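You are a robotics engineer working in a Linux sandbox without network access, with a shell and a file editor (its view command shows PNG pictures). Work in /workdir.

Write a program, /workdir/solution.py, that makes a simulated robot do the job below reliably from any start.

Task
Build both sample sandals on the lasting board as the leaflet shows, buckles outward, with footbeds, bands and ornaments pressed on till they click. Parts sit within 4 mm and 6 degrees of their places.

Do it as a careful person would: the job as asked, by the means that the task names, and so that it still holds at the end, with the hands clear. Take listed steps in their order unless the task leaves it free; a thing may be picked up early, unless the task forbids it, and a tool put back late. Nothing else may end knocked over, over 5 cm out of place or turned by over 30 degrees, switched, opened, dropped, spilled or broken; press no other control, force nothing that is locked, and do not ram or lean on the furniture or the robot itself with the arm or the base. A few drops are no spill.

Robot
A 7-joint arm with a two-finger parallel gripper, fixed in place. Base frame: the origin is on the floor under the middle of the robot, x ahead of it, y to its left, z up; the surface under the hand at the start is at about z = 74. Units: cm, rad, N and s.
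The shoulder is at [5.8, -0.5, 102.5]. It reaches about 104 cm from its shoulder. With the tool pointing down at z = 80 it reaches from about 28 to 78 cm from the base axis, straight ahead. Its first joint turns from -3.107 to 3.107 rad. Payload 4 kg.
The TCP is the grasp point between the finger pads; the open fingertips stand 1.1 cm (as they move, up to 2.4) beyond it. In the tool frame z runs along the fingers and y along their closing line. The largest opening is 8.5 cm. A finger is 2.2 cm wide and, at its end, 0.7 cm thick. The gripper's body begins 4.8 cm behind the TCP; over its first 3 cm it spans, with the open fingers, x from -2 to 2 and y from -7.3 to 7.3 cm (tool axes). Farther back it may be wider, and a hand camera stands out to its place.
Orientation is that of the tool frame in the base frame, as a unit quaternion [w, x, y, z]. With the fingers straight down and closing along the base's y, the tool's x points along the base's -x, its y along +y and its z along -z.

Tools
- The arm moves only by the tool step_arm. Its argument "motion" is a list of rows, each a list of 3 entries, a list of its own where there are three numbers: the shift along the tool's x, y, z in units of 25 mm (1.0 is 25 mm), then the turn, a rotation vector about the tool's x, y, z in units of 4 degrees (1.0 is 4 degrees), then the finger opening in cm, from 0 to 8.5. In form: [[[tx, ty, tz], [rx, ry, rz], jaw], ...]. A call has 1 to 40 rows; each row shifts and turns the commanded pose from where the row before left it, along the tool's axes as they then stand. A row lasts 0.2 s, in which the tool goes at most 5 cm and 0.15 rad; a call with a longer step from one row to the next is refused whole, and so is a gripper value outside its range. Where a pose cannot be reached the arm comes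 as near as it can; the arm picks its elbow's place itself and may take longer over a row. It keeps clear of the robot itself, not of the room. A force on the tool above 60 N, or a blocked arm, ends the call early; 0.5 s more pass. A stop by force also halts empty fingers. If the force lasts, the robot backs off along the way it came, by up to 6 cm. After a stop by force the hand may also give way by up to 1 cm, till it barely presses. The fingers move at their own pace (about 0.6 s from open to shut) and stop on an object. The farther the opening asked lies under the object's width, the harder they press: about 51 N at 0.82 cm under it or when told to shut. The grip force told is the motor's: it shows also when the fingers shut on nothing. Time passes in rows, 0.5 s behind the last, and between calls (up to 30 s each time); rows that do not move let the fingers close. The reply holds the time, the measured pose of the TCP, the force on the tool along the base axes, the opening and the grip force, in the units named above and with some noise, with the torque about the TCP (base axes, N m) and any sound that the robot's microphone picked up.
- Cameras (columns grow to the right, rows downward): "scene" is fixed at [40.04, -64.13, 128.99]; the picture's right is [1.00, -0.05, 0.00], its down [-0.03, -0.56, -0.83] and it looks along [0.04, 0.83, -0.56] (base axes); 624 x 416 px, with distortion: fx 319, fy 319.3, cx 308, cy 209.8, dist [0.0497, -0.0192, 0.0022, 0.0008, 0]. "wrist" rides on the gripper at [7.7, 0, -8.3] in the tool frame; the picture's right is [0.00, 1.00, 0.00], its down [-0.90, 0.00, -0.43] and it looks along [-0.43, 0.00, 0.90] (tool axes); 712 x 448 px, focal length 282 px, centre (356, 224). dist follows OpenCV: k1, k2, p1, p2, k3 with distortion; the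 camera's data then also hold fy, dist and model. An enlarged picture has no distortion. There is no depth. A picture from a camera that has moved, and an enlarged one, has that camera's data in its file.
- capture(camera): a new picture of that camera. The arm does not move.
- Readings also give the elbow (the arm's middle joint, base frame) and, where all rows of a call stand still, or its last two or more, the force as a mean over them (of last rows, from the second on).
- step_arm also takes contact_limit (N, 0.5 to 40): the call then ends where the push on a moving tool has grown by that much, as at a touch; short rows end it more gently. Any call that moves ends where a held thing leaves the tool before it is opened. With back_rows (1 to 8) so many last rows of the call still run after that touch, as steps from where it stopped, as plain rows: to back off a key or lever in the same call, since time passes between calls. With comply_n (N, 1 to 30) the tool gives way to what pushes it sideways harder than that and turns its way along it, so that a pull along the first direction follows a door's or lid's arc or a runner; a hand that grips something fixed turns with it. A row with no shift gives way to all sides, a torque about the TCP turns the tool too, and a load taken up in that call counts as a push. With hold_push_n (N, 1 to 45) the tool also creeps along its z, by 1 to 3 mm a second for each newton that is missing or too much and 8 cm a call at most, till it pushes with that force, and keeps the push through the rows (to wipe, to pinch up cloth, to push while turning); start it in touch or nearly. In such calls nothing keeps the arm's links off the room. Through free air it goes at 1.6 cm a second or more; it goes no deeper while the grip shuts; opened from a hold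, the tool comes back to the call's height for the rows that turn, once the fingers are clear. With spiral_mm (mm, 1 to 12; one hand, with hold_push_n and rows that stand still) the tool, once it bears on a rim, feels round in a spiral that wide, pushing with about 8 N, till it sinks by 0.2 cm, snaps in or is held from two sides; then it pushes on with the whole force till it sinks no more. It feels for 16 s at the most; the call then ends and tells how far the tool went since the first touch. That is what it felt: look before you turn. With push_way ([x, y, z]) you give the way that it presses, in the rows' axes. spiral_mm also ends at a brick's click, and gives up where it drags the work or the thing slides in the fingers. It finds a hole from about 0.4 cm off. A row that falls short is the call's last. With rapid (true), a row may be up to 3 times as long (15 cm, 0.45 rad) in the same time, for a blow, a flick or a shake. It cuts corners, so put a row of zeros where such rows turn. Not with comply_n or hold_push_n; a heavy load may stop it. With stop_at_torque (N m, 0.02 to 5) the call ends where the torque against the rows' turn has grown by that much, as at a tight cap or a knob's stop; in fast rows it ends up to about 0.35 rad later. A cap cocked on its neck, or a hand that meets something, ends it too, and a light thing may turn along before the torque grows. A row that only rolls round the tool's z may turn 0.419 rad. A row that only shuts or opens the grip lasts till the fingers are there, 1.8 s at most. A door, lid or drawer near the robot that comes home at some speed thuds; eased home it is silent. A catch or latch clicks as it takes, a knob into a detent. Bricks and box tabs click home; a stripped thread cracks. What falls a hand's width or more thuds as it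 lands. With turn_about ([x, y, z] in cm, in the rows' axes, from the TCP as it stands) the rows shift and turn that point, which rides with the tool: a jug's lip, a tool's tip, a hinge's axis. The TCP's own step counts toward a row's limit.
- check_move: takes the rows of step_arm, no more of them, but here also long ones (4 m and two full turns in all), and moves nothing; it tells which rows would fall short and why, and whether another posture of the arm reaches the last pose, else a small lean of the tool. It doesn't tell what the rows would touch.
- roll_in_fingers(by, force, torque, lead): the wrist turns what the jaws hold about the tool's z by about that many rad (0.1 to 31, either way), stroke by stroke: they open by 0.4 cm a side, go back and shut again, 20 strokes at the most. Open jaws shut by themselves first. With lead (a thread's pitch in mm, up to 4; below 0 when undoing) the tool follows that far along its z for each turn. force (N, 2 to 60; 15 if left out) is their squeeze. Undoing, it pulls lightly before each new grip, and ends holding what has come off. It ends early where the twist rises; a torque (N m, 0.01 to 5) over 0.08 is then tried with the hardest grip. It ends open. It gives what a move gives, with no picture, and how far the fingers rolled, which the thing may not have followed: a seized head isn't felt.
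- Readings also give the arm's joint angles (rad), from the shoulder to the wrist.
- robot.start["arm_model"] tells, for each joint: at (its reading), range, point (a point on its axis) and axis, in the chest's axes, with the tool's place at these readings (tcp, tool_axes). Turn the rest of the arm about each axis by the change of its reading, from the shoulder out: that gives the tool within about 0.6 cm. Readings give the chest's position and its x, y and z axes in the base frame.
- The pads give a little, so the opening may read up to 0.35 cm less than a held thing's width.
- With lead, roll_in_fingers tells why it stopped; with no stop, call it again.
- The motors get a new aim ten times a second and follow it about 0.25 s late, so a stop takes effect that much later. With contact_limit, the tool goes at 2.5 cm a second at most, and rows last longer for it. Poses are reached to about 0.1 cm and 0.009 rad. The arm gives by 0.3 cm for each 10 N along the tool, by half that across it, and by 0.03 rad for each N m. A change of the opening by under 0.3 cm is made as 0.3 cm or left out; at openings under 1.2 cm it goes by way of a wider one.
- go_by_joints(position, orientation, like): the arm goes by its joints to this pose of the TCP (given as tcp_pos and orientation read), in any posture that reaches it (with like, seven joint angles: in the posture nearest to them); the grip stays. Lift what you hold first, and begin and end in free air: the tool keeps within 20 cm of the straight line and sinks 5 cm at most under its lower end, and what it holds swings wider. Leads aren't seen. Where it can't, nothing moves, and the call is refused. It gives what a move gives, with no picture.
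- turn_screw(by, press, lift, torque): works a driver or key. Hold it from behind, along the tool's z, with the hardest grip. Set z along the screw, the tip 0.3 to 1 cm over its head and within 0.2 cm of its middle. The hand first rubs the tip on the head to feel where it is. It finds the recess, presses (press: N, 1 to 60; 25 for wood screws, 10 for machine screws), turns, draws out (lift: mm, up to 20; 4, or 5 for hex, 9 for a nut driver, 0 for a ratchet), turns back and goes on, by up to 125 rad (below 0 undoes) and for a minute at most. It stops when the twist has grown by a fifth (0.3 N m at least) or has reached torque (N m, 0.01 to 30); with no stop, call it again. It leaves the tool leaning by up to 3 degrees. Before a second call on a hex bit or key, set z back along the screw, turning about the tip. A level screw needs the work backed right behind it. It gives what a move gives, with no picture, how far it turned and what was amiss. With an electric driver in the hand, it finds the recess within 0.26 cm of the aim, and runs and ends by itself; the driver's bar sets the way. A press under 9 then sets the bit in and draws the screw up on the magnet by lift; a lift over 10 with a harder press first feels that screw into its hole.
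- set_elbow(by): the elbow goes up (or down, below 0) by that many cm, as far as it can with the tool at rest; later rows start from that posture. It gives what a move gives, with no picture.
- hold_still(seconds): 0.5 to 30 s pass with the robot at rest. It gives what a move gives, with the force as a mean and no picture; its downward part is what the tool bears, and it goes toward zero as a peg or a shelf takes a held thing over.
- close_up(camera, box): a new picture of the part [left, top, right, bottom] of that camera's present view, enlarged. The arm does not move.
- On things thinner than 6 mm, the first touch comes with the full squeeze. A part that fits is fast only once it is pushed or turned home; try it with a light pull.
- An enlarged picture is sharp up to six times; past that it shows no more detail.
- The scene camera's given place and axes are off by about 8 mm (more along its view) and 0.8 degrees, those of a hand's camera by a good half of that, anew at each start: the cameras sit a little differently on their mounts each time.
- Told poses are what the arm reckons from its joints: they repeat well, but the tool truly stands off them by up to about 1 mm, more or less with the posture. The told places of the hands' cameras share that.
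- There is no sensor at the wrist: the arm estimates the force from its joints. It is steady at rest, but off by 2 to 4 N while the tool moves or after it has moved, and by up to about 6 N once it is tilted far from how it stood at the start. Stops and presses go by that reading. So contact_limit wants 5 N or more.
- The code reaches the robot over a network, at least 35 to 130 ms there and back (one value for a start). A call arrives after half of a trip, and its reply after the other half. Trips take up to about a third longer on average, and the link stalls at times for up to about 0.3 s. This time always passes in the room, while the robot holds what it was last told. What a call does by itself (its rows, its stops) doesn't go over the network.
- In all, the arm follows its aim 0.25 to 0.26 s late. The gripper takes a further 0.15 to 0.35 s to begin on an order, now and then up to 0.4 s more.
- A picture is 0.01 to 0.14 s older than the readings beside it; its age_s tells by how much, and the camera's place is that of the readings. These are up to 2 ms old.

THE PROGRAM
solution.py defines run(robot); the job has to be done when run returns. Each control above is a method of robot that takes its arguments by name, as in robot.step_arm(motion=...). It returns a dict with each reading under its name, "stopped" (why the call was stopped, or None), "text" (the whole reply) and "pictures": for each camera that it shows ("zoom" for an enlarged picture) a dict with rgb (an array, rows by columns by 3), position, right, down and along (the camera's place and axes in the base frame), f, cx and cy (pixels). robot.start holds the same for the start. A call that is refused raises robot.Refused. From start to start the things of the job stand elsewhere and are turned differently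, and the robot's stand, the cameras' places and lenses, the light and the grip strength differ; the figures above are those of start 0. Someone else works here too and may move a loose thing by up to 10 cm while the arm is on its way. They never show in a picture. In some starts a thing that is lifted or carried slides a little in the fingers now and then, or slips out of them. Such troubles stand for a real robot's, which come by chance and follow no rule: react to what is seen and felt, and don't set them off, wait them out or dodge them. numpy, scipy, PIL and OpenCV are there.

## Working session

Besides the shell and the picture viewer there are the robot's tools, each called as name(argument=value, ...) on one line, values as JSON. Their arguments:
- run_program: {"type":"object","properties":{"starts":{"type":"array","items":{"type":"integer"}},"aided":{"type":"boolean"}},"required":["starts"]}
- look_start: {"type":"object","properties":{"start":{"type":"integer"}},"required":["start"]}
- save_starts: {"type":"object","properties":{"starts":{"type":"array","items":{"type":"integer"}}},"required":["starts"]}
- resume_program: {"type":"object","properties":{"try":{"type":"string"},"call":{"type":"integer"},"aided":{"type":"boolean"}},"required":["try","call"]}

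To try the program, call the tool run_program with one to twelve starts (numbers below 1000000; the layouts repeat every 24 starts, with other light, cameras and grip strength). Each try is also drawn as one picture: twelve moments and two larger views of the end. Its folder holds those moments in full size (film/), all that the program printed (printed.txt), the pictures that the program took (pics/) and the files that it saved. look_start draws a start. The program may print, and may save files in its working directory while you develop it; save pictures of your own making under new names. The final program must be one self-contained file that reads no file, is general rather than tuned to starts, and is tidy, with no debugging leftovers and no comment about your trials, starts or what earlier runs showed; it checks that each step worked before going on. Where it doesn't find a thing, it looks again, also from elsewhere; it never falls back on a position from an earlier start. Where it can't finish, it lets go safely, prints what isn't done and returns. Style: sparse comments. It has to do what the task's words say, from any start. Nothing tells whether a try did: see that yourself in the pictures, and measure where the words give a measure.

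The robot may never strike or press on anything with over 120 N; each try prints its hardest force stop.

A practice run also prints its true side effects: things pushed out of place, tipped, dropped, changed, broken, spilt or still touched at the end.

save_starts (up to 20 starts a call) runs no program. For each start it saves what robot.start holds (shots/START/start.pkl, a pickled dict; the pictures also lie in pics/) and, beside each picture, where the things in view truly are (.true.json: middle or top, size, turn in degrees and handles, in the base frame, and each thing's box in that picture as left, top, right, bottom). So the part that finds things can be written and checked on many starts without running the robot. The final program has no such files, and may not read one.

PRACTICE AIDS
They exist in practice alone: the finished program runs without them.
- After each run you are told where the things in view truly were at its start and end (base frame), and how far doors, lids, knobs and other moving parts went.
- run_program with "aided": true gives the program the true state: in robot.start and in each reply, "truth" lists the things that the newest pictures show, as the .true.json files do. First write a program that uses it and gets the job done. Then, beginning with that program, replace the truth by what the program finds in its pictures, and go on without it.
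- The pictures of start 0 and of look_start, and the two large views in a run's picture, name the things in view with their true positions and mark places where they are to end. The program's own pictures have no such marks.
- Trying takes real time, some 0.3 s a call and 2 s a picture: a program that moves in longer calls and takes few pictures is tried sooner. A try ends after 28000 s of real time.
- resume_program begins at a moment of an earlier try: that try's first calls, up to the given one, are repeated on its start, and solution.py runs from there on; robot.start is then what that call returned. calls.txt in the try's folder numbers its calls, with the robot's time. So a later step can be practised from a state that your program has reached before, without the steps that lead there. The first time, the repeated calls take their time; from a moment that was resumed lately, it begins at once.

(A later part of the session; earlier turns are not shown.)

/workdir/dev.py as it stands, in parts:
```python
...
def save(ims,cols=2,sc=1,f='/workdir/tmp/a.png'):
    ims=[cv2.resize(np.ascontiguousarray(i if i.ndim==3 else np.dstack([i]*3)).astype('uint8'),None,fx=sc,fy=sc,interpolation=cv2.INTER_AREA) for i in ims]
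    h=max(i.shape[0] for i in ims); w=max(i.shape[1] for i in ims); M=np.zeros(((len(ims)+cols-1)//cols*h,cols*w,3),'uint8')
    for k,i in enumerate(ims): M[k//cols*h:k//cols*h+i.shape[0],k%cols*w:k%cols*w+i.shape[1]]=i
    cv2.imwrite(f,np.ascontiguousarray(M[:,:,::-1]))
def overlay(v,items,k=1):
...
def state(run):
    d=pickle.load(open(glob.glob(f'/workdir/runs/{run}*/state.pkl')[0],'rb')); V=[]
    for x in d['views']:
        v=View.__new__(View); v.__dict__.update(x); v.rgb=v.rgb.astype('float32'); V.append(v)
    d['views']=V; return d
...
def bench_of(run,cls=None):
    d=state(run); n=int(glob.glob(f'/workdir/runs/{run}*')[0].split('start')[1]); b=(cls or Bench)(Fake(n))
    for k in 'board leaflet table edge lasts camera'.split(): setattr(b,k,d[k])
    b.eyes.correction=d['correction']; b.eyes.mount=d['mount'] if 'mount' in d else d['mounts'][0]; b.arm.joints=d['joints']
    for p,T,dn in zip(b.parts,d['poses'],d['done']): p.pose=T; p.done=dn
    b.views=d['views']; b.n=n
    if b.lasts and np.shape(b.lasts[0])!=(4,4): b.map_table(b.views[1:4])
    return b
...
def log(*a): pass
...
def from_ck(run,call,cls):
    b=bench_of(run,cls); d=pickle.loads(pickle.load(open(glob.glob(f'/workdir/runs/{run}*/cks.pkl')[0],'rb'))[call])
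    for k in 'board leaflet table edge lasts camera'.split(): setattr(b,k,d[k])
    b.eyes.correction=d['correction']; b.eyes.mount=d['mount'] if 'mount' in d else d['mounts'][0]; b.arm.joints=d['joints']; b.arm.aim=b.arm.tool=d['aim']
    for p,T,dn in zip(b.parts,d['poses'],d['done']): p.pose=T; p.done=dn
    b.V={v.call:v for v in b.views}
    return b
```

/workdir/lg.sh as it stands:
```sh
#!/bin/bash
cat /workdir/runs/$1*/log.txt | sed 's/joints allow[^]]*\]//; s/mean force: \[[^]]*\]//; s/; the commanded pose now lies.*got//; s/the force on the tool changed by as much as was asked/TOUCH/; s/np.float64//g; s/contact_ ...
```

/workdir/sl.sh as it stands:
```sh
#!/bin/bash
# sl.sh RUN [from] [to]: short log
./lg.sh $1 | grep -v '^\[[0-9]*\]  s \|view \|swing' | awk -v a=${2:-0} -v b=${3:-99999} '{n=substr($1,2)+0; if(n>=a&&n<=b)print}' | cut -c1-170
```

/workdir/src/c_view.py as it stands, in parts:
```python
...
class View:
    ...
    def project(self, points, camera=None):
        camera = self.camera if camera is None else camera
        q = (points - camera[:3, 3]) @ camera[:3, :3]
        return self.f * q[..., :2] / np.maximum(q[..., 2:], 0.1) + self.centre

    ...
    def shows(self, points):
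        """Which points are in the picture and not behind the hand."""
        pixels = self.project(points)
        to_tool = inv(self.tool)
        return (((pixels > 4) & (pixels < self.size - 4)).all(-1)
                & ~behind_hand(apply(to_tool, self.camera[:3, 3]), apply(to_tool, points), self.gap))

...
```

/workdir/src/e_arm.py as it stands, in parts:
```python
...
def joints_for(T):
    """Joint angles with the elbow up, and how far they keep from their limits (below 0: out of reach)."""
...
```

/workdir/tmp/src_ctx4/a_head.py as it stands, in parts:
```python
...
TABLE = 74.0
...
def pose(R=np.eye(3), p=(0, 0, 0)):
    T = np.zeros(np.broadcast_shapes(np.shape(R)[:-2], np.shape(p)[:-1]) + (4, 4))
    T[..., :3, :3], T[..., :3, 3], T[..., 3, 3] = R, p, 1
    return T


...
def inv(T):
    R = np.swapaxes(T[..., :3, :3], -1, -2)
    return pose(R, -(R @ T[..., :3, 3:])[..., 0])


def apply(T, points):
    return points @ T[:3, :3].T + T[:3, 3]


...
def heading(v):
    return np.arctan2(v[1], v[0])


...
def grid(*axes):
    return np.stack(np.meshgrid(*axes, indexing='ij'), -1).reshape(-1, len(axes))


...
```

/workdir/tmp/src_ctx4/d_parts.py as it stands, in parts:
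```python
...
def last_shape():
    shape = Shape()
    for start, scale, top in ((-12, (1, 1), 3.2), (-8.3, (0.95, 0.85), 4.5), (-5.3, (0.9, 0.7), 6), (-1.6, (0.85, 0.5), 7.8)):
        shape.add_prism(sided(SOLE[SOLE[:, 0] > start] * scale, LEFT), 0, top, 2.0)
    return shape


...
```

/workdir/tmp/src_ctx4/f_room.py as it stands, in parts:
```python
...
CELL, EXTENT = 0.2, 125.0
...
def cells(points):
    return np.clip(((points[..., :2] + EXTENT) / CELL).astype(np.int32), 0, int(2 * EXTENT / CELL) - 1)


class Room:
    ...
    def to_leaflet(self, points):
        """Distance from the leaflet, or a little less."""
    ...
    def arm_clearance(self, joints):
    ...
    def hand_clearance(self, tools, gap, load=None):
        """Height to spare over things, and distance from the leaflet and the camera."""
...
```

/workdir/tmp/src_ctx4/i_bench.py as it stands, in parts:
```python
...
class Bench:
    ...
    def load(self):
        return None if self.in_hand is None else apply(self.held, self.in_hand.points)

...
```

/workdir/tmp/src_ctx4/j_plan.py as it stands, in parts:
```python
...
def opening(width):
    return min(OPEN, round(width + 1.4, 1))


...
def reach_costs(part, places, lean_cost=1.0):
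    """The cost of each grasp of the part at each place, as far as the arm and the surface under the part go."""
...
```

```bash
cd /workdir && ./sl.sh 024_start11 | awk '/advance right footbed/{f=1} f' | head -16; echo; ./sl.sh 024_start13 | grep -A7 'advance left toe' | head -12;  ./lg.sh 024_start13 | grep -B22 -A3 'TROUBLE the fingers missed' | cut -c1-170; echo;  ./sl.sh 024_start8 30 75
```

```text
[134] advance right footbed (72.07,60.19,74.00 y-107.1 t0.0) direct inf here inf final 0.13
[134] drag (77.71,57.09,77.19 y-51.5 t120.0) [-10.7  -9.    0. ] (71.52,55.48,74.00 y152.7 t0.0)
[137] keys ['stopped', 'text', '1.60 times; it has an f, cx and cy of its own', 'pictures'] None [77.73 57.06 80.25]
[137] sight (72.07,60.19,74.00 y-107.1 t0.0) (72.08,60.37,74.00 y-106.0 t0.0) 0.19
[137] TROUBLE too little of the thing is in view
[138] CHECKPOINT right footbed
[141] keys ['stopped', 'text', '1.36 times; it has an f, cx and cy of its own', 'pictures'] None [ 69.82  49.17 103.43]
[143] keys ['stopped', 'text', '1.74 times; it has an f, cx and cy of its own', 'pictures'] None [ 59.9   -8.41 111.13]
[144] go_by_joints REFUSED it found no way there; nothing moved
[145] go_by_joints REFUSED it found no way there; nothing moved
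[146] go_by_joints REFUSED it found no way there; nothing moved
[147] go_by_joints REFUSED it found no way there; nothing moved
[149] keys ['stopped', 'text', '1.80 times; it has an f, cx and cy of its own', 'pictures'] None [ 31.7   10.61 132.91]
[151] keys ['stopped', 'text', 'taken', 'pictures'] None [ 55.57  51.51 111.04]
[151] advance right footbed (72.10,60.18,74.00 y-107.1 t0.0) direct inf here inf final 0.13
[151] drag (77.74,57.07,77.19 y-51.5 t120.0) [-10.7  -9.    0. ] (71.55,55.46,74.00 y152.8 t0.0)

[371] advance left toe band (40.46,-15.13,75.00 y-62.2 t90.0) direct inf here inf final 0.0
[371] TROUBLE it cannot be gripped
[372] CHECKPOINT left toe band
[372] advance left toe band (40.46,-15.13,75.00 y-62.2 t90.0) direct inf here inf final 0.0
[372] TROUBLE it cannot be gripped
[372] CHECKPOINT left toe band
[372] advance left toe band (40.46,-15.13,75.00 y-62.2 t90.0) direct inf here inf final 0.0
[372] TROUBLE it cannot be gripped
[372] CHECKPOINT left toe band
[372] advance left toe band (40.46,-15.13,75.00 y-62.2 t90.0) direct inf here inf final 0.0
[372] TROUBLE it cannot be gripped
[372] CHECKPOINT left toe band
[280] pressed [-0.03  0.02 -0.07] 30.0
[281]  s 3  [66.85, 18.44, 80.73] F [0.5, 1.6, 0.8] gap 6.08 0.0   
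[282]  s 4  [66.83, 18.4, 87.22] F [1.2, 1.4, 0.6] gap 6.08 0.1  
[283] keys ['stopped', 'text', '4.92 times; it has an f, cx and cy of its own', 'pictures'] None [66.83 18.4  87.22]
[283] view 57
[283] inspect [-0.07 0.01 -0.02 | 0.4 -0.1 -180.0] 0.94
[283] miss 0.1 0.02 True
[283] CHECKPOINT right instep band
[283] advance left buckle band (39.19,48.62,75.00 y4.2 t90.0) direct inf here 0.0 final 0.0
[283] pick [1.24 0.   1.59] width 5.77 lean 4.0
[284]  s 3  [66.83, 18.41, 87.22] F [1.2, 1.5, 0.6] gap 7.2 0.1   
[284]     swing [0.5, 0.72, 0.03, 2.0, -0.74, -0.58, 0.34] -> [0.5, 0.6, 0.03, 2.0, -0.74, -0.58, 0.34] [68.0, 18.9, 94.7]
[285]     swing [0.5, 0.59, 0.04, 2.0, -0.74, -0.56, 0.34] -> [0.75, 0.76, 0.01, 1.55, -0.35, 0.29, -1.1] [54.2, 48.2, 85.2]
[286]     swing [0.75, 0.76, 0.02, 1.55, -0.34, 0.3, -1.1] -> [1.01, 0.93, 0.0, 1.1, 0.05, 1.16, -2.53] [39.1, 50.2, 82.7]
[288] keys ['stopped', 'text', '3.67 times; it has an f, cx and cy of its own', 'pictures'] None [39.06 50.24 82.74]
[288] view 58
[288] sight (39.19,48.62,75.00 y4.2 t90.0) (39.17,48.62,75.00 y4.5 t90.0) 0.89
[288] buckle 0.84 0.22
[289]  s 1  [39.1, 50.22, 81.79] F [0.3, 0.3, -0.1] gap 7.2 0.1  
[290]  s 14 {'cl': 6} [39.05, 50.23, 76.25] F [-1.3, 0.8, 1.2] gap 7.2 0.1  
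[291]  s 3  [39.05, 50.24, 76.25] F [-1.3, 0.9, 1.1] gap 4.8 0.1   
[292]  s 3  [39.05, 50.24, 76.25] F [-1.4, 0.8, 1.1] gap 7.2 0.0   
[292] TROUBLE the fingers missed it
[293]  s 2  [39.04, 50.23, 79.29] F [-0.4, 0.8, 0.1] gap 7.2 0.1  
[293] CHECKPOINT left buckle band
[294]  s 3  [39.05, 50.32, 79.24] F [-0.4, 0.5, 0.7] gap 8.48 0.0   

[32] keys ['stopped', 'text', '4.29 times; it has an f, cx and cy of its own', 'pictures'] None [55.35 42.83 90.93]
[34] keys ['stopped', 'text', '3.01 times; it has an f, cx and cy of its own', 'pictures'] None [46.18 49.86 91.53]
[36] keys ['stopped', 'text', '2.91 times; it has an f, cx and cy of its own', 'pictures'] None [40.22 48.67 92.51]
[38] keys ['stopped', 'text', '2.37 times; it has an f, cx and cy of its own', 'pictures'] None [45.   57.   90.88]
[40] keys ['stopped', 'text', '4.19 times; it has an f, cx and cy of its own', 'pictures'] None [ 47.03  34.43 106.87]
[40] LEAFLET 18
[40] CHECKPOINT survey
[40] advance left outsole (69.30,4.82,74.00 y87.7 t0.0) direct 0.26 here 0.13 final 0.13
[40] pick [ 2.6  -0.18  2.19] width 5.59 lean 0.0
[43] keys ['stopped', 'text', '1.35 times; it has an f, cx and cy of its own', 'pictures'] None [71.94  4.59 82.65]
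[43] sight (69.30,4.82,74.00 y87.7 t0.0) (69.19,4.92,74.00 y87.8 t0.0) 0.88
[47] hover [ 0.3 -7.5 -3.3]
[49] keys ['stopped', 'text', 'taken', 'pictures'] None [69.62 24.93 81.33]
[49] in hand [0.15 0.00 -0.05 | 0.1 0.0 0.5] 0.74
[49] in hand [0.06 -0.02 -0.15 | -0.1 1.0 0.4] 0.9
[49] base (67.00,22.95,73.97 y90.0 t0.1) [-0.02 0.07 -0.04 | -0.0 -0.0 -0.1] 0.82
[51] off goal [-0.03 -0.04 0.06 | 0.1 -0.1 0.3]
[52] touched [0.02 0.06 0.35]
[53] hover [ 0.2 -7.5 -3.3]
[55] keys ['stopped', 'text', 'taken', 'pictures'] None [69.53 25.1  81.05]
[55] in hand [0.00 -0.01 0.03 | -0.1 -0.2 0.1] 0.9
[55] base (66.98,23.01,73.93 y90.0 t0.1) [0.02 -0.01 -0.02 | -0.0 -0.0 -0.0] 0.77
[57] off goal [0.03 0.01 0.13 | -0.1 0.0 -0.2]
[58] touched [0.04 0.06 0.37]
[59] hover [ 0.3 -7.5 -3.3]
[61] keys ['stopped', 'text', 'taken', 'pictures'] None [69.6  25.07 81.1 ]
[61] in hand [0.00 -0.00 0.01 | -0.0 -0.1 0.0] 0.9
[61] base (67.00,23.01,73.91 y89.9 t0.1) [0.00 0.01 -0.01 | -0.0 -0.0 0.0] 0.8
[63] off goal [-0.03 0.07 -0.08 | -0.1 -0.1 -0.0]
[64] touched [ 0.   -0.09  0.36]
[65] hover [ 0.3 -7.5 -3.3]
[67] keys ['stopped', 'text', 'taken', 'pictures'] None [69.58 25.06 81.16]
[67] in hand [0.00 -0.00 0.01 | -0.0 -0.1 -0.0] 0.92
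[67] base (67.00,23.01,73.90 y90.0 t0.1) [-0.01 -0.01 0.00 | -0.0 -0.0 -0.0] 0.81
[69] off goal [-0.04 -0.06 -0.05 | -0.0 0.1 -0.1]
[70] touched [0.   0.09 0.38]
[71] hover [ 0.3 -7.5 -3.3]
[73] keys ['stopped', 'text', 'taken', 'pictures'] None [69.55 25.13 81.12]
[73] in hand [0.00 -0.00 -0.00 | -0.0 -0.0 -0.0] 0.9
[73] base (67.00,23.00,73.90 y89.9 t0.1) [0.00 0.03 0.02 | -0.0 -0.0 0.0] 0.76
[75] off goal [-0.03 -0.01 0.07 | 0.1 -0.0 -0.2]
```

```bash
cd /workdir && sed -i "s/'^\\\\\[\[0-9\]\*\\\\\]  s \\\\|view/'^\\\\[[0-9]*\\\\]  s \\\\|keys\\\\|view/" sl.sh && cat sl.sh | tail -1; for r in 024_start10 024_start13 023_start3; do ./lg.sh $r | grep -v 'keys\|view' | grep -B7 -A12 'TROUBLE.*left the tool\|TROUBLE it has slid' | grep -v 'REFUS' | grep 'pick\|advance\|left the\|swing\|slid\| s ' | cut -c1-200; echo; done; ./sl.sh 024_start8 75 100
```

```text
./lg.sh $1 | grep -v '^\[[0-9]*\]  s \|keys\|view \|swing' | awk -v a=${2:-0} -v b=${3:-99999} '{n=substr($1,2)+0; if(n>=a&&n<=b)print}' | cut -c1-170
[146]  s 3  [37.17, 56.59, 104.82] F [1.8, 0.1, -1.9] gap 6.91 0.1   
[146]     swing [1.15, 0.48, 0.0, 1.34, 0.24, 0.83, -0.48] -> [1.05, 1.17, 0.0, 0.57, 0.0, 1.4, 2.62] [41.0, 60.4, 82.7]
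[149]  s 1  [41.05, 60.28, 81.69] F [1.6, -0.8, -0.3] gap 6.91 0.1  
[150]  s 14 {'cl': 6} [41.07, 60.27, 76.21] F [1.6, -0.2, 1.0] gap 6.91 0.0  
[151]  s 3  [41.07, 60.26, 76.22] F [1.6, -1.3, 1.5] gap 5.63 47.4   
[152]  s 5  [41.02, 60.28, 81.76] F [0.2, 0.3, 0.4] gap 4.51 0.0 stopped in row 5: the held thing left the tool; the commanded pose is now the measured one  stopped in row 5: the held thing left the t
[152] TROUBLE the arm stopped in row 5: the held thing left the tool; the commanded pose is now the measured one
[153]  s 2  [40.99, 60.28, 84.79] F [1.6, 1.7, 0.5] gap 4.51 0.0  
[154]  s 3  [40.99, 60.27, 84.74] F [0.9, -0.1, -0.2] gap 8.51 0.0   
[154]     swing [1.03, 1.16, -0.06, 0.54, 0.05, 1.45, 2.6] -> [1.09, 0.74, 0.0, 0.79, -0.0, 1.61, 2.84] [33.7, 53.0, 103.7]
[156] advance right footbed (45.01,62.67,74.00 y-59.0 t0.0) direct 0.83 here 0.16 final 0.13
[156] pick [4.6  0.13 2.2 ] width 5.51 lean -0.0
[157]  s 3  [33.64, 53.0, 103.65] F [2.4, 0.8, -1.3] gap 6.91 0.1   
[157]     swing [1.07, 0.74, -0.05, 0.8, 0.03, 1.6, 2.83] -> [1.04, 1.17, 0.0, 0.57, 0.0, 1.4, 2.62] [41.1, 60.2, 82.7]
[160]  s 1  [41.0, 60.25, 81.71] F [1.6, -0.7, 0.2] gap 6.91 0.1  
[161]  s 14 {'cl': 6} [40.99, 60.21, 76.24] F [0.4, 0.4, -0.3] gap 6.91 0.0  
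[162]  s 3  [41.01, 60.2, 76.23] F [0.9, 0.8, 0.4] gap 5.63 47.0   
[389]  s 14 {'cl': 6} [61.16, -2.82, 76.36] F [2.9, 1.9, 0.1] gap 7.49 0.2  
[390]  s 3  [61.15, -2.81, 76.38] F [3.0, 2.3, 0.3] gap 6.08 41.1   
[391]  s 5  [61.08, -2.78, 82.96] F [2.4, 0.5, 0.3] gap 6.08 41.2  
[391]     swing [0.3, 0.74, 0.0, 1.96, 1.54, 0.66, 0.67] -> [0.3, 0.51, 0.0, 1.88, 1.18, 0.73, 1.14] [61.2, -2.9, 94.0]
[392]     swing [0.29, 0.51, -0.01, 1.88, 1.18, 0.74, 1.14] -> [0.38, 0.53, 0.0, 2.12, 0.29, 0.06, 0.66] [51.8, 17.7, 82.9]
[393]     go_by_joints 0  [58.36, 1.38, 89.67] F [1.2, 1.5, -0.7] gap 5.09 0.0 the held thing left the tool; the commanded pose is now the measured one heard: thud, thud stopped: the held thing left t
[393] TROUBLE the arm stopped on its way: the held thing left the tool; the commanded pose is now the measured one
[394]  s 2  [58.37, 1.35, 92.71] F [2.5, 1.4, -1.2] gap 5.09 0.1  
[395]  s 3  [58.38, 1.35, 92.71] F [2.4, 1.3, -1.1] gap 8.48 0.0   
[395]     swing [0.29, 0.49, -0.07, 1.84, 0.92, 0.76, 1.21] -> [0.05, 0.62, 0.0, 0.67, -0.08, 1.7, 0.46] [65.2, 5.2, 115.1]
[397]     swing [0.04, 0.62, -0.01, 0.67, -0.07, 1.7, 0.46] -> [-0.17, 0.42, -0.0, 1.75, -0.21, 0.96, 1.6] [50.0, -2.1, 92.5]
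[399] advance left toe band (51.60,1.44,75.00 y-6.9 t90.0) direct inf here 0.0 final 0.0
[399] pick [1.39 0.   2.81] width 6.08 lean -32.0
[400]  s 3  [50.07, -2.16, 92.57] F [2.0, 0.2, 1.3] gap 7.49 0.0   
[400]     swing [-0.19, 0.43, -0.03, 1.74, -0.2, 0.97, 1.59] -> [0.4, 0.8, 0.0, 1.57, 0.53, 1.13, 0.73] [51.9, 4.2, 82.9]
[403]  s 1  [52.01, 4.34, 81.94] F [1.6, 1.6, -1.0] gap 7.49 0.0  
[404]  s 14 {'cl': 6} [52.06, 4.39, 76.39] F [1.0, 0.5, -0.2] gap 7.49 0.1  

[211]  s 1  [60.07, -15.54, 82.09] F [1.0, 0.0, 1.7] gap 6.08 0.1  
[212]  s 14 {'cl': 6} [60.16, -15.59, 76.62] F [0.8, 0.7, 1.3] gap 6.08 0.0  
[213]  s 3  [60.17, -15.59, 76.64] F [1.1, 0.6, 1.4] gap 4.67 35.0   
[214]  s 5  [60.12, -15.52, 83.14] F [0.8, -0.4, -0.1] gap 3.81 0.1  
[214]     swing [0.07, 0.97, 0.02, 1.26, 0.68, 1.25, 0.91] -> [0.19, 0.34, 0.0, 1.83, 0.86, 0.18, 0.13] [68.8, 7.6, 104.5]
[215]     go_by_joints 0  [60.11, -15.5, 83.12] F [0.7, -0.5, -0.1] gap 3.68 0.0 the held thing left the tool; the commanded pose is now the measured one stopped: the held thing left the tool; the com
[215] TROUBLE the arm stopped on its way: the held thing left the tool; the commanded pose is now the measured one
[216]  s 2  [60.08, -15.49, 86.1] F [0.2, 0.7, -0.1] gap 3.68 0.1  
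[217]  s 3  [60.1, -15.48, 86.1] F [0.3, 0.7, 0.1] gap 8.51 0.1   
[217]     swing [0.07, 0.93, 0.01, 1.25, 0.68, 1.3, 0.94] -> [-0.28, 0.63, -0.0, 0.97, -0.15, 1.46, 1.08] [63.7, -11.8, 105.0]
[219]     swing [-0.28, 0.63, 0.01, 0.97, -0.16, 1.46, 1.08] -> [-0.57, 0.68, -0.0, 1.29, -0.19, 1.14, 1.44] [56.2, -26.3, 92.6]
[221] advance left instep band (59.78,-24.88,75.10 y-10.9 t90.0) direct 2.16 here 0.28 final 0.0
[221] pick [1.46 0.   3.11] width 4.7 lean -40.0
[222]  s 3  [56.19, -26.24, 92.56] F [-0.2, 1.5, 0.5] gap 6.11 0.1   
[222]     swing [-0.58, 0.68, -0.01, 1.3, -0.18, 1.14, 1.43] -> [-0.04, 0.95, -0.0, 1.33, 0.78, 1.14, 0.98] [60.4, -21.8, 83.1]
[225]  s 1  [60.43, -21.8, 82.09] F [0.0, 0.8, 2.0] gap 6.11 0.0  
[226]  s 14 {'cl': 6} [60.41, -21.79, 76.57] F [0.1, 0.3, 2.4] gap 6.11 0.1  

[196]  s 1  [-16.24, -44.49, 81.89] F [1.4, 1.6, 0.3] gap 6.08 0.1  
[197]  s 14 {'cl': 6} [-16.24, -44.44, 76.45] F [-0.1, -1.2, 0.8] gap 6.08 0.1  
[198]  s 3  [-16.31, -44.5, 76.44] F [0.5, -2.0, 1.6] gap 4.68 40.5   
[199]  s 5  [-16.25, -44.45, 83.0] F [-0.8, 0.8, -1.3] gap 4.71 0.1  
[199]     swing [-2.07, 0.66, 0.01, 1.67, -0.1, 0.78, 1.18] -> [-1.99, 0.83, -0.0, 1.4, -0.07, 0.87, 0.98] [-15.5, -52.9, 80.4]
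[200]     go_by_joints 0  [-16.26, -44.45, 82.97] F [-0.9, 0.7, -1.3] gap 3.69 0.0 the held thing left the tool; the commanded pose is now the measured one stopped: the held thing left the tool; the c
[200] TROUBLE the arm stopped on its way: the held thing left the tool; the commanded pose is now the measured one
[201]  s 2  [-16.27, -44.43, 86.03] F [-1.1, -0.2, -1.5] gap 3.69 0.0  
[202]  s 3  [-16.27, -44.44, 86.01] F [-1.0, -0.2, -1.1] gap 8.53 0.0   
[202]     swing [-2.07, 0.62, 0.01, 1.64, -0.09, 0.86, 1.17] -> [-2.26, 0.41, -0.0, 1.37, -0.36, 1.34, 1.55] [-16.6, -44.2, 105.4]
[204]     swing [-2.26, 0.41, 0.0, 1.37, -0.36, 1.35, 1.55] -> [-2.12, 0.54, -0.0, 1.54, -0.2, 1.07, 1.7] [-15.1, -44.5, 92.5]
[206] advance left instep band (-8.98,-48.69,75.10 y44.1 t90.0) direct inf here 0.0 final 0.0
[206] pick [1.41 0.   3.17] width 4.7 lean 44.0
[207]  s 3  [-15.11, -44.53, 92.56] F [-0.8, 1.1, -1.0] gap 6.11 0.1   
[207]     swing [-2.13, 0.55, -0.0, 1.54, -0.2, 1.07, 1.7] -> [-2.37, 0.77, -0.0, 1.86, -1.1, 0.89, 2.46] [-11.2, -46.4, 83.0]
[210]  s 1  [-11.13, -46.37, 81.99] F [0.0, -1.2, -1.5] gap 6.11 0.0  
[211]  s 14 {'cl': 6} [-11.13, -46.37, 76.53] F [-0.4, 0.4, -1.8] gap 6.11 0.0  

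[75] off goal [-0.03 -0.01 0.07 | 0.1 -0.0 -0.2]
[76] touched [0.03 0.03 0.33]
[79] inspect [0.02 -0.05 0.01 | -0.0 -0.0 0.4] 0.74
[79] inspect [0.13 -0.03 0.09 | 0.0 -0.1 0.8] 0.88
[79] miss 0.24 0.1 False
[79] CHECKPOINT left outsole
[79] advance right outsole (67.48,40.03,74.00 y91.5 t0.0) direct 0.55 here 0.25 final 0.13
[79] pick [2.58 0.2  2.39] width 5.59 lean 14.0
[82] sight (67.48,40.03,74.00 y91.5 t0.0) (67.44,40.08,74.00 y91.6 t0.0) 0.86
[86] hover [ 1.1  7.5 -3.1]
[88] in hand [0.08 -0.05 -0.09 | 0.0 0.3 -0.1] 0.96
[88] base (67.00,23.03,73.92 y90.0 t0.1) [0.01 -0.07 0.06 | 0.0 -0.0 0.0] 0.94
[90] off goal [0.04 -0.04 -0.02 | 0.2 0.3 -0.2]
[91] touched [0.05 0.04 0.26]
[94] inspect [-0.03 0.03 -0.12 | -0.0 -0.0 0.1] 0.91
[94] miss 0.06 0.12 False
[94] CHECKPOINT right outsole
[94] advance left midsole (68.45,50.01,74.00 y91.9 t0.0) direct 1.44 here 0.61 final 0.13
[94] pick [-5.31 -0.    1.93] width 7.42 lean 14.0
[97] sight (68.45,50.01,74.00 y91.9 t0.0) (68.41,50.02,74.00 y91.9 t0.0) 1.0
```

```bash
cd /workdir && cat >> dev.py <<'EOF'
def roomimg(b,mid,half=30,part=None,k=3):
    room=b.room(part); a=cells(np.array(mid)-half); n=int(2*half/CELL); H=room.heights[a[1]:a[1]+n,a[0]:a[0]+n]
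    P=np.c_[(grid(np.arange(n),np.arange(n))[:,::-1]+a)*CELL-EXTENT,np.full(n*n,TABLE+.1)]
    im=np.dstack([np.clip((H-TABLE)*25+30,0,255)]*3); im[(room.to_leaflet(P)<=0).reshape(n,n)]=(200,100,0)
    return cv2.resize(im[::-1].astype('uint8'),None,fx=k,fy=k,interpolation=cv2.INTER_NEAREST)
EOF
cat > tmp/m2.py <<'EOF'
exec(open('/workdir/dev.py').read())
b=from_ck('024_start13',372,Builder)
p=b.parts[10]; room=b.room()
c=reach_costs(p,p.pose[None])[0]; ok=np.isfinite(c); T=p.pose@p.grasps[ok]
j=joints_for(T)[0]; ab,be=room.hand_clearance(T,opening(p.widths[0])); 
print(np.c_[np.degrees(np.arcsin(T[:,2,0])),c[ok],room.arm_clearance(j),ab,be])
ims=[roomimg(b,(42,-14),k=1.5)]
for v in b.views[:30]:
    if np.linalg.norm(v.project(p.pose[:3,3])-v.centre)<150 and v.f>500: ims.append(overlay(v,[(p.shape,p.pose)]))
ims.append(overlay(b.views[2],[(b.last_shape,l) for l in b.lasts]))
save(ims[:4],2)
EOF
python3 tmp/m2.py
```

```text
[[ 60.      2.239   0.083  -0.234   0.   ]
 [ 56.      2.075   0.868  -0.205   0.   ]
 [ 52.      1.908   1.61   -0.191   0.   ]
 [ 48.      1.738   2.306  -0.19    0.   ]
 [ 44.      1.564   2.952  -0.203   0.   ]
 [-44.      0.754   2.952  -0.203   0.   ]
 [ 40.      1.386   3.546  -0.702   0.   ]
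 [-40.      0.614   3.546  -0.702   0.   ]
 [ 36.      1.202   4.085  -0.703   0.   ]
 [-36.      0.482   4.085  -0.703   0.   ]
 [ 32.      1.011   4.3    -0.999   0.   ]
 [-32.      0.357   4.3    -0.999   0.   ]
 [ 28.      0.81    4.045  -1.034   0.   ]
 [-28.      0.241   4.045  -1.034   0.   ]
 [ 20.      0.447   3.314  -2.982   0.   ]
 [-20.      0.122   3.314  -2.982   0.   ]
 [ 16.      0.231   3.071  -3.094   0.   ]
 [-16.      0.078   3.071  -3.094   0.   ]
 [  8.      0.019   2.721  -3.576   0.   ]
 [ -8.      0.019   2.721  -3.576   0.   ]
 [  4.      0.005   2.651  -3.667   0.   ]
 [ -4.      0.005   2.651  -3.667   0.   ]
 [ -4.      0.088   2.821  -3.76    0.   ]
 [  4.      0.088   2.821  -3.76    0.   ]
 [ -8.      0.318   3.059  -3.762   0.   ]
 [  8.      0.318   3.059  -3.762   0.   ]
 [-16.      0.436   3.792  -3.829   0.   ]
 [ 16.      0.436   3.792  -3.829   0.   ]
 [-20.      0.591   4.226  -3.894   0.   ]
 [ 20.      0.591   4.226  -3.894   0.   ]
 [-28.      0.918   4.985  -3.46    0.298]
 [-32.      1.064   4.565  -3.506   0.454]
 [-40.      1.315   3.546  -2.807   0.762]
 [-44.      1.437   2.952  -2.85    0.912]]
```

View /workdir/tmp/a.png

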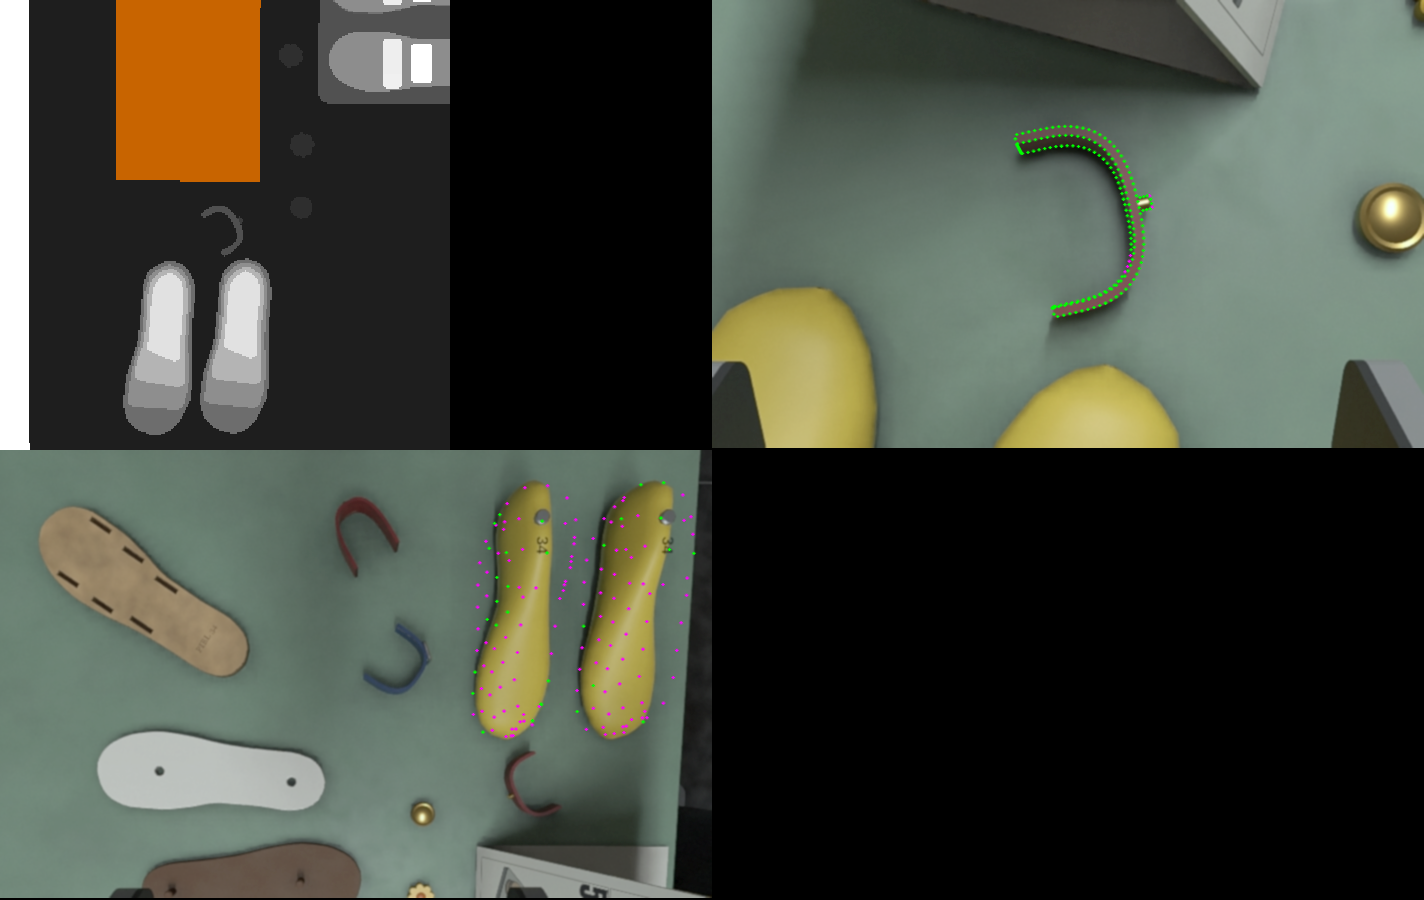

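```bash
cd /workdir && cat > tmp/m2.py <<'EOF'
exec(open('/workdir/dev.py').read())
ims=[]
for r in sorted(glob.glob('runs/02[34]_*/state.pkl')):
    run=r.split('/')[1]; d=state(run+'/..//'+run) if 0 else pickle.load(open(r,'rb'))
    print(run,[( (inv(d['board'])@l)[:2,3].round(1).tolist(), np.degrees(heading((inv(d['board'])@l)[:,0])).round()) for l in d['lasts']], (inv(d['board'])@d['leaflet'])[:2,3].round(1), d['board'][:2,3].round(1))
for run in ('024_start6','024_start7','024_start8','024_start9','024_start10','024_start11','024_start12','024_start13'):
    b=bench_of(run); 
    v=b.views[18] if 0 else None
    n=int([l for l in open(f'runs/{run}/log.txt') if 'LEAFLET' in l][0].split()[-1]); ims.append(overlay(b.views[n],[]))
save(ims,4,.5)
EOF
python3 tmp/m2.py
```

```text
023_start1 [([-23.0, -43.0], np.float64(84.0)), ([-33.5, -43.2], np.float64(84.0))] [-21.    0.1] [67.1 13.2]
023_start2 [([-22.8, -43.0], np.float64(84.0)), ([-32.9, -43.1], np.float64(84.0))] [-20.5   0.1] [62. 23.]
023_start3 [([-22.8, -43.2], np.float64(84.0)), ([-32.6, -43.2], np.float64(84.0))] [-21.    0.2] [ 28.1 -57. ]
023_start4 [([-22.9, -43.2], np.float64(84.0)), ([-33.1, -43.1], np.float64(84.0))] [-21.3   0.5] [67. 23.]
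024_start10 [([-22.9, -43.3], np.float64(84.0)), ([-33.0, -43.2], np.float64(84.0))] [-21.   0.] [67.1 17.9]
024_start11 [([-23.1, -43.2], np.float64(84.0)), ([-33.2, -43.2], np.float64(84.0))] [-20.9   0.1] [67.  17.9]
024_start12 [([-22.8, -43.0], np.float64(84.0)), ([-32.7, -42.5], np.float64(78.0))] [-21.6  -0.3] [62. 23.]
024_start13 [([-23.2, -43.1], np.float64(84.0)), ([-33.4, -43.5], np.float64(84.0))] [-20.6  -0.3] [67.2 13. ]
024_start6 [([-22.8, -43.2], np.float64(84.0)), ([-33.0, -43.1], np.float64(84.0))] [-21.    0.1] [67. 18.]
024_start7 [([-22.6, -43.1], np.float64(84.0)), ([-33.0, -43.1], np.float64(84.0))] [-21.    0.1] [67.  18.1]
024_start8 [([-23.2, -43.3], np.float64(84.0)), ([-33.4, -43.3], np.float64(84.0))] [-20.8   0.1] [67. 23.]
024_start9 [([-23.4, -43.3], np.float64(84.0)), ([-32.9, -43.3], np.float64(84.0))] [-20.9   0. ] [67.  12.9]
```

View /workdir/tmp/a.png

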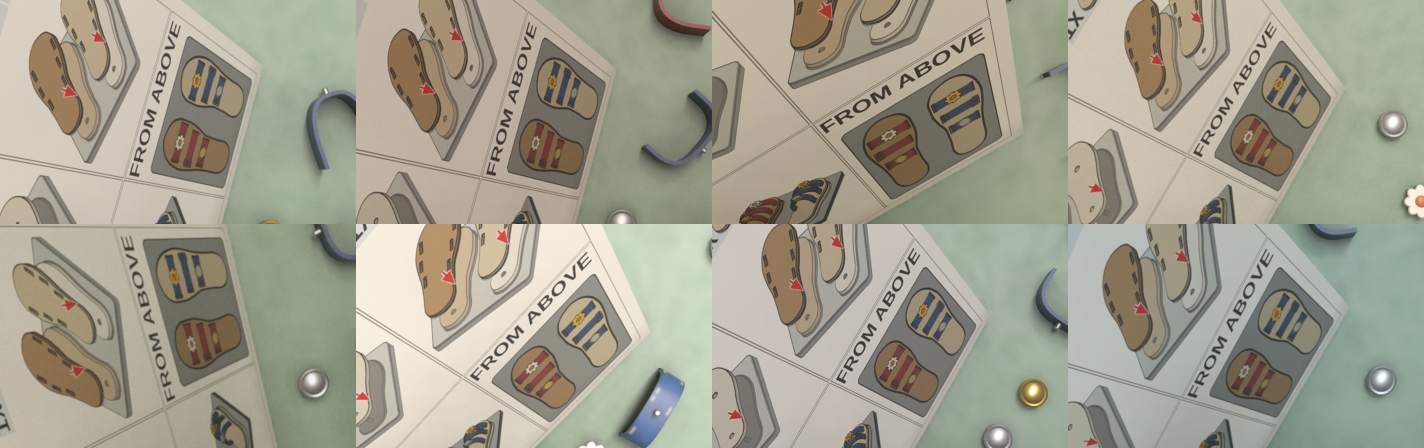

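```bash
cd /workdir && cat > tmp/m2.py <<'EOF'
exec(open('/workdir/dev.py').read())
ims=[]
b=bench_of('024_start13')
for n in (13,2):
    ims.append(cv2.resize(cv2.imread(f'shots/{n}/pics/000_scene.png')[:,:,::-1],(712,448)))
C=[]
for run in ('024_start13','024_start6','024_start9'):
  b=bench_of(run)
  mid=(b.lasts[0][:3,3]+b.lasts[1][:3,3])/2
  for k,v in enumerate(b.views):
    P=np.vstack([apply(l,b.last_shape.points) for l in b.lasts])
    if v.shows(P).mean()>.7: C.append((run,k,(v.camera[:3,3]-mid).round(),overlay(v,[])))
print([c[:3] for c in C])
save(ims+[c[3] for c in C[:4]],2)
EOF
python3 tmp/m2.py
```

```text
[('024_start13', 2, array([20., 13., 48.])), ('024_start6', 2, array([20., 12., 47.])), ('024_start6', 55, array([21., 12., 47.])), ('024_start6', 64, array([21., 12., 47.])), ('024_start6', 70, array([16.,  6., 40.])), ('024_start6', 74, array([21., 12., 47.])), ('024_start6', 85, array([21., 12., 47.])), ('024_start6', 92, array([18.,  2., 40.])), ('024_start6', 96, array([21., 12., 47.])), ('024_start6', 107, array([21., 12., 47.])), ('024_start6', 114, array([18.,  2., 40.])), ('024_start6', 118, array([21., 12., 47.])), ('024_start9', 2, array([21., 12., 48.]))]
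```

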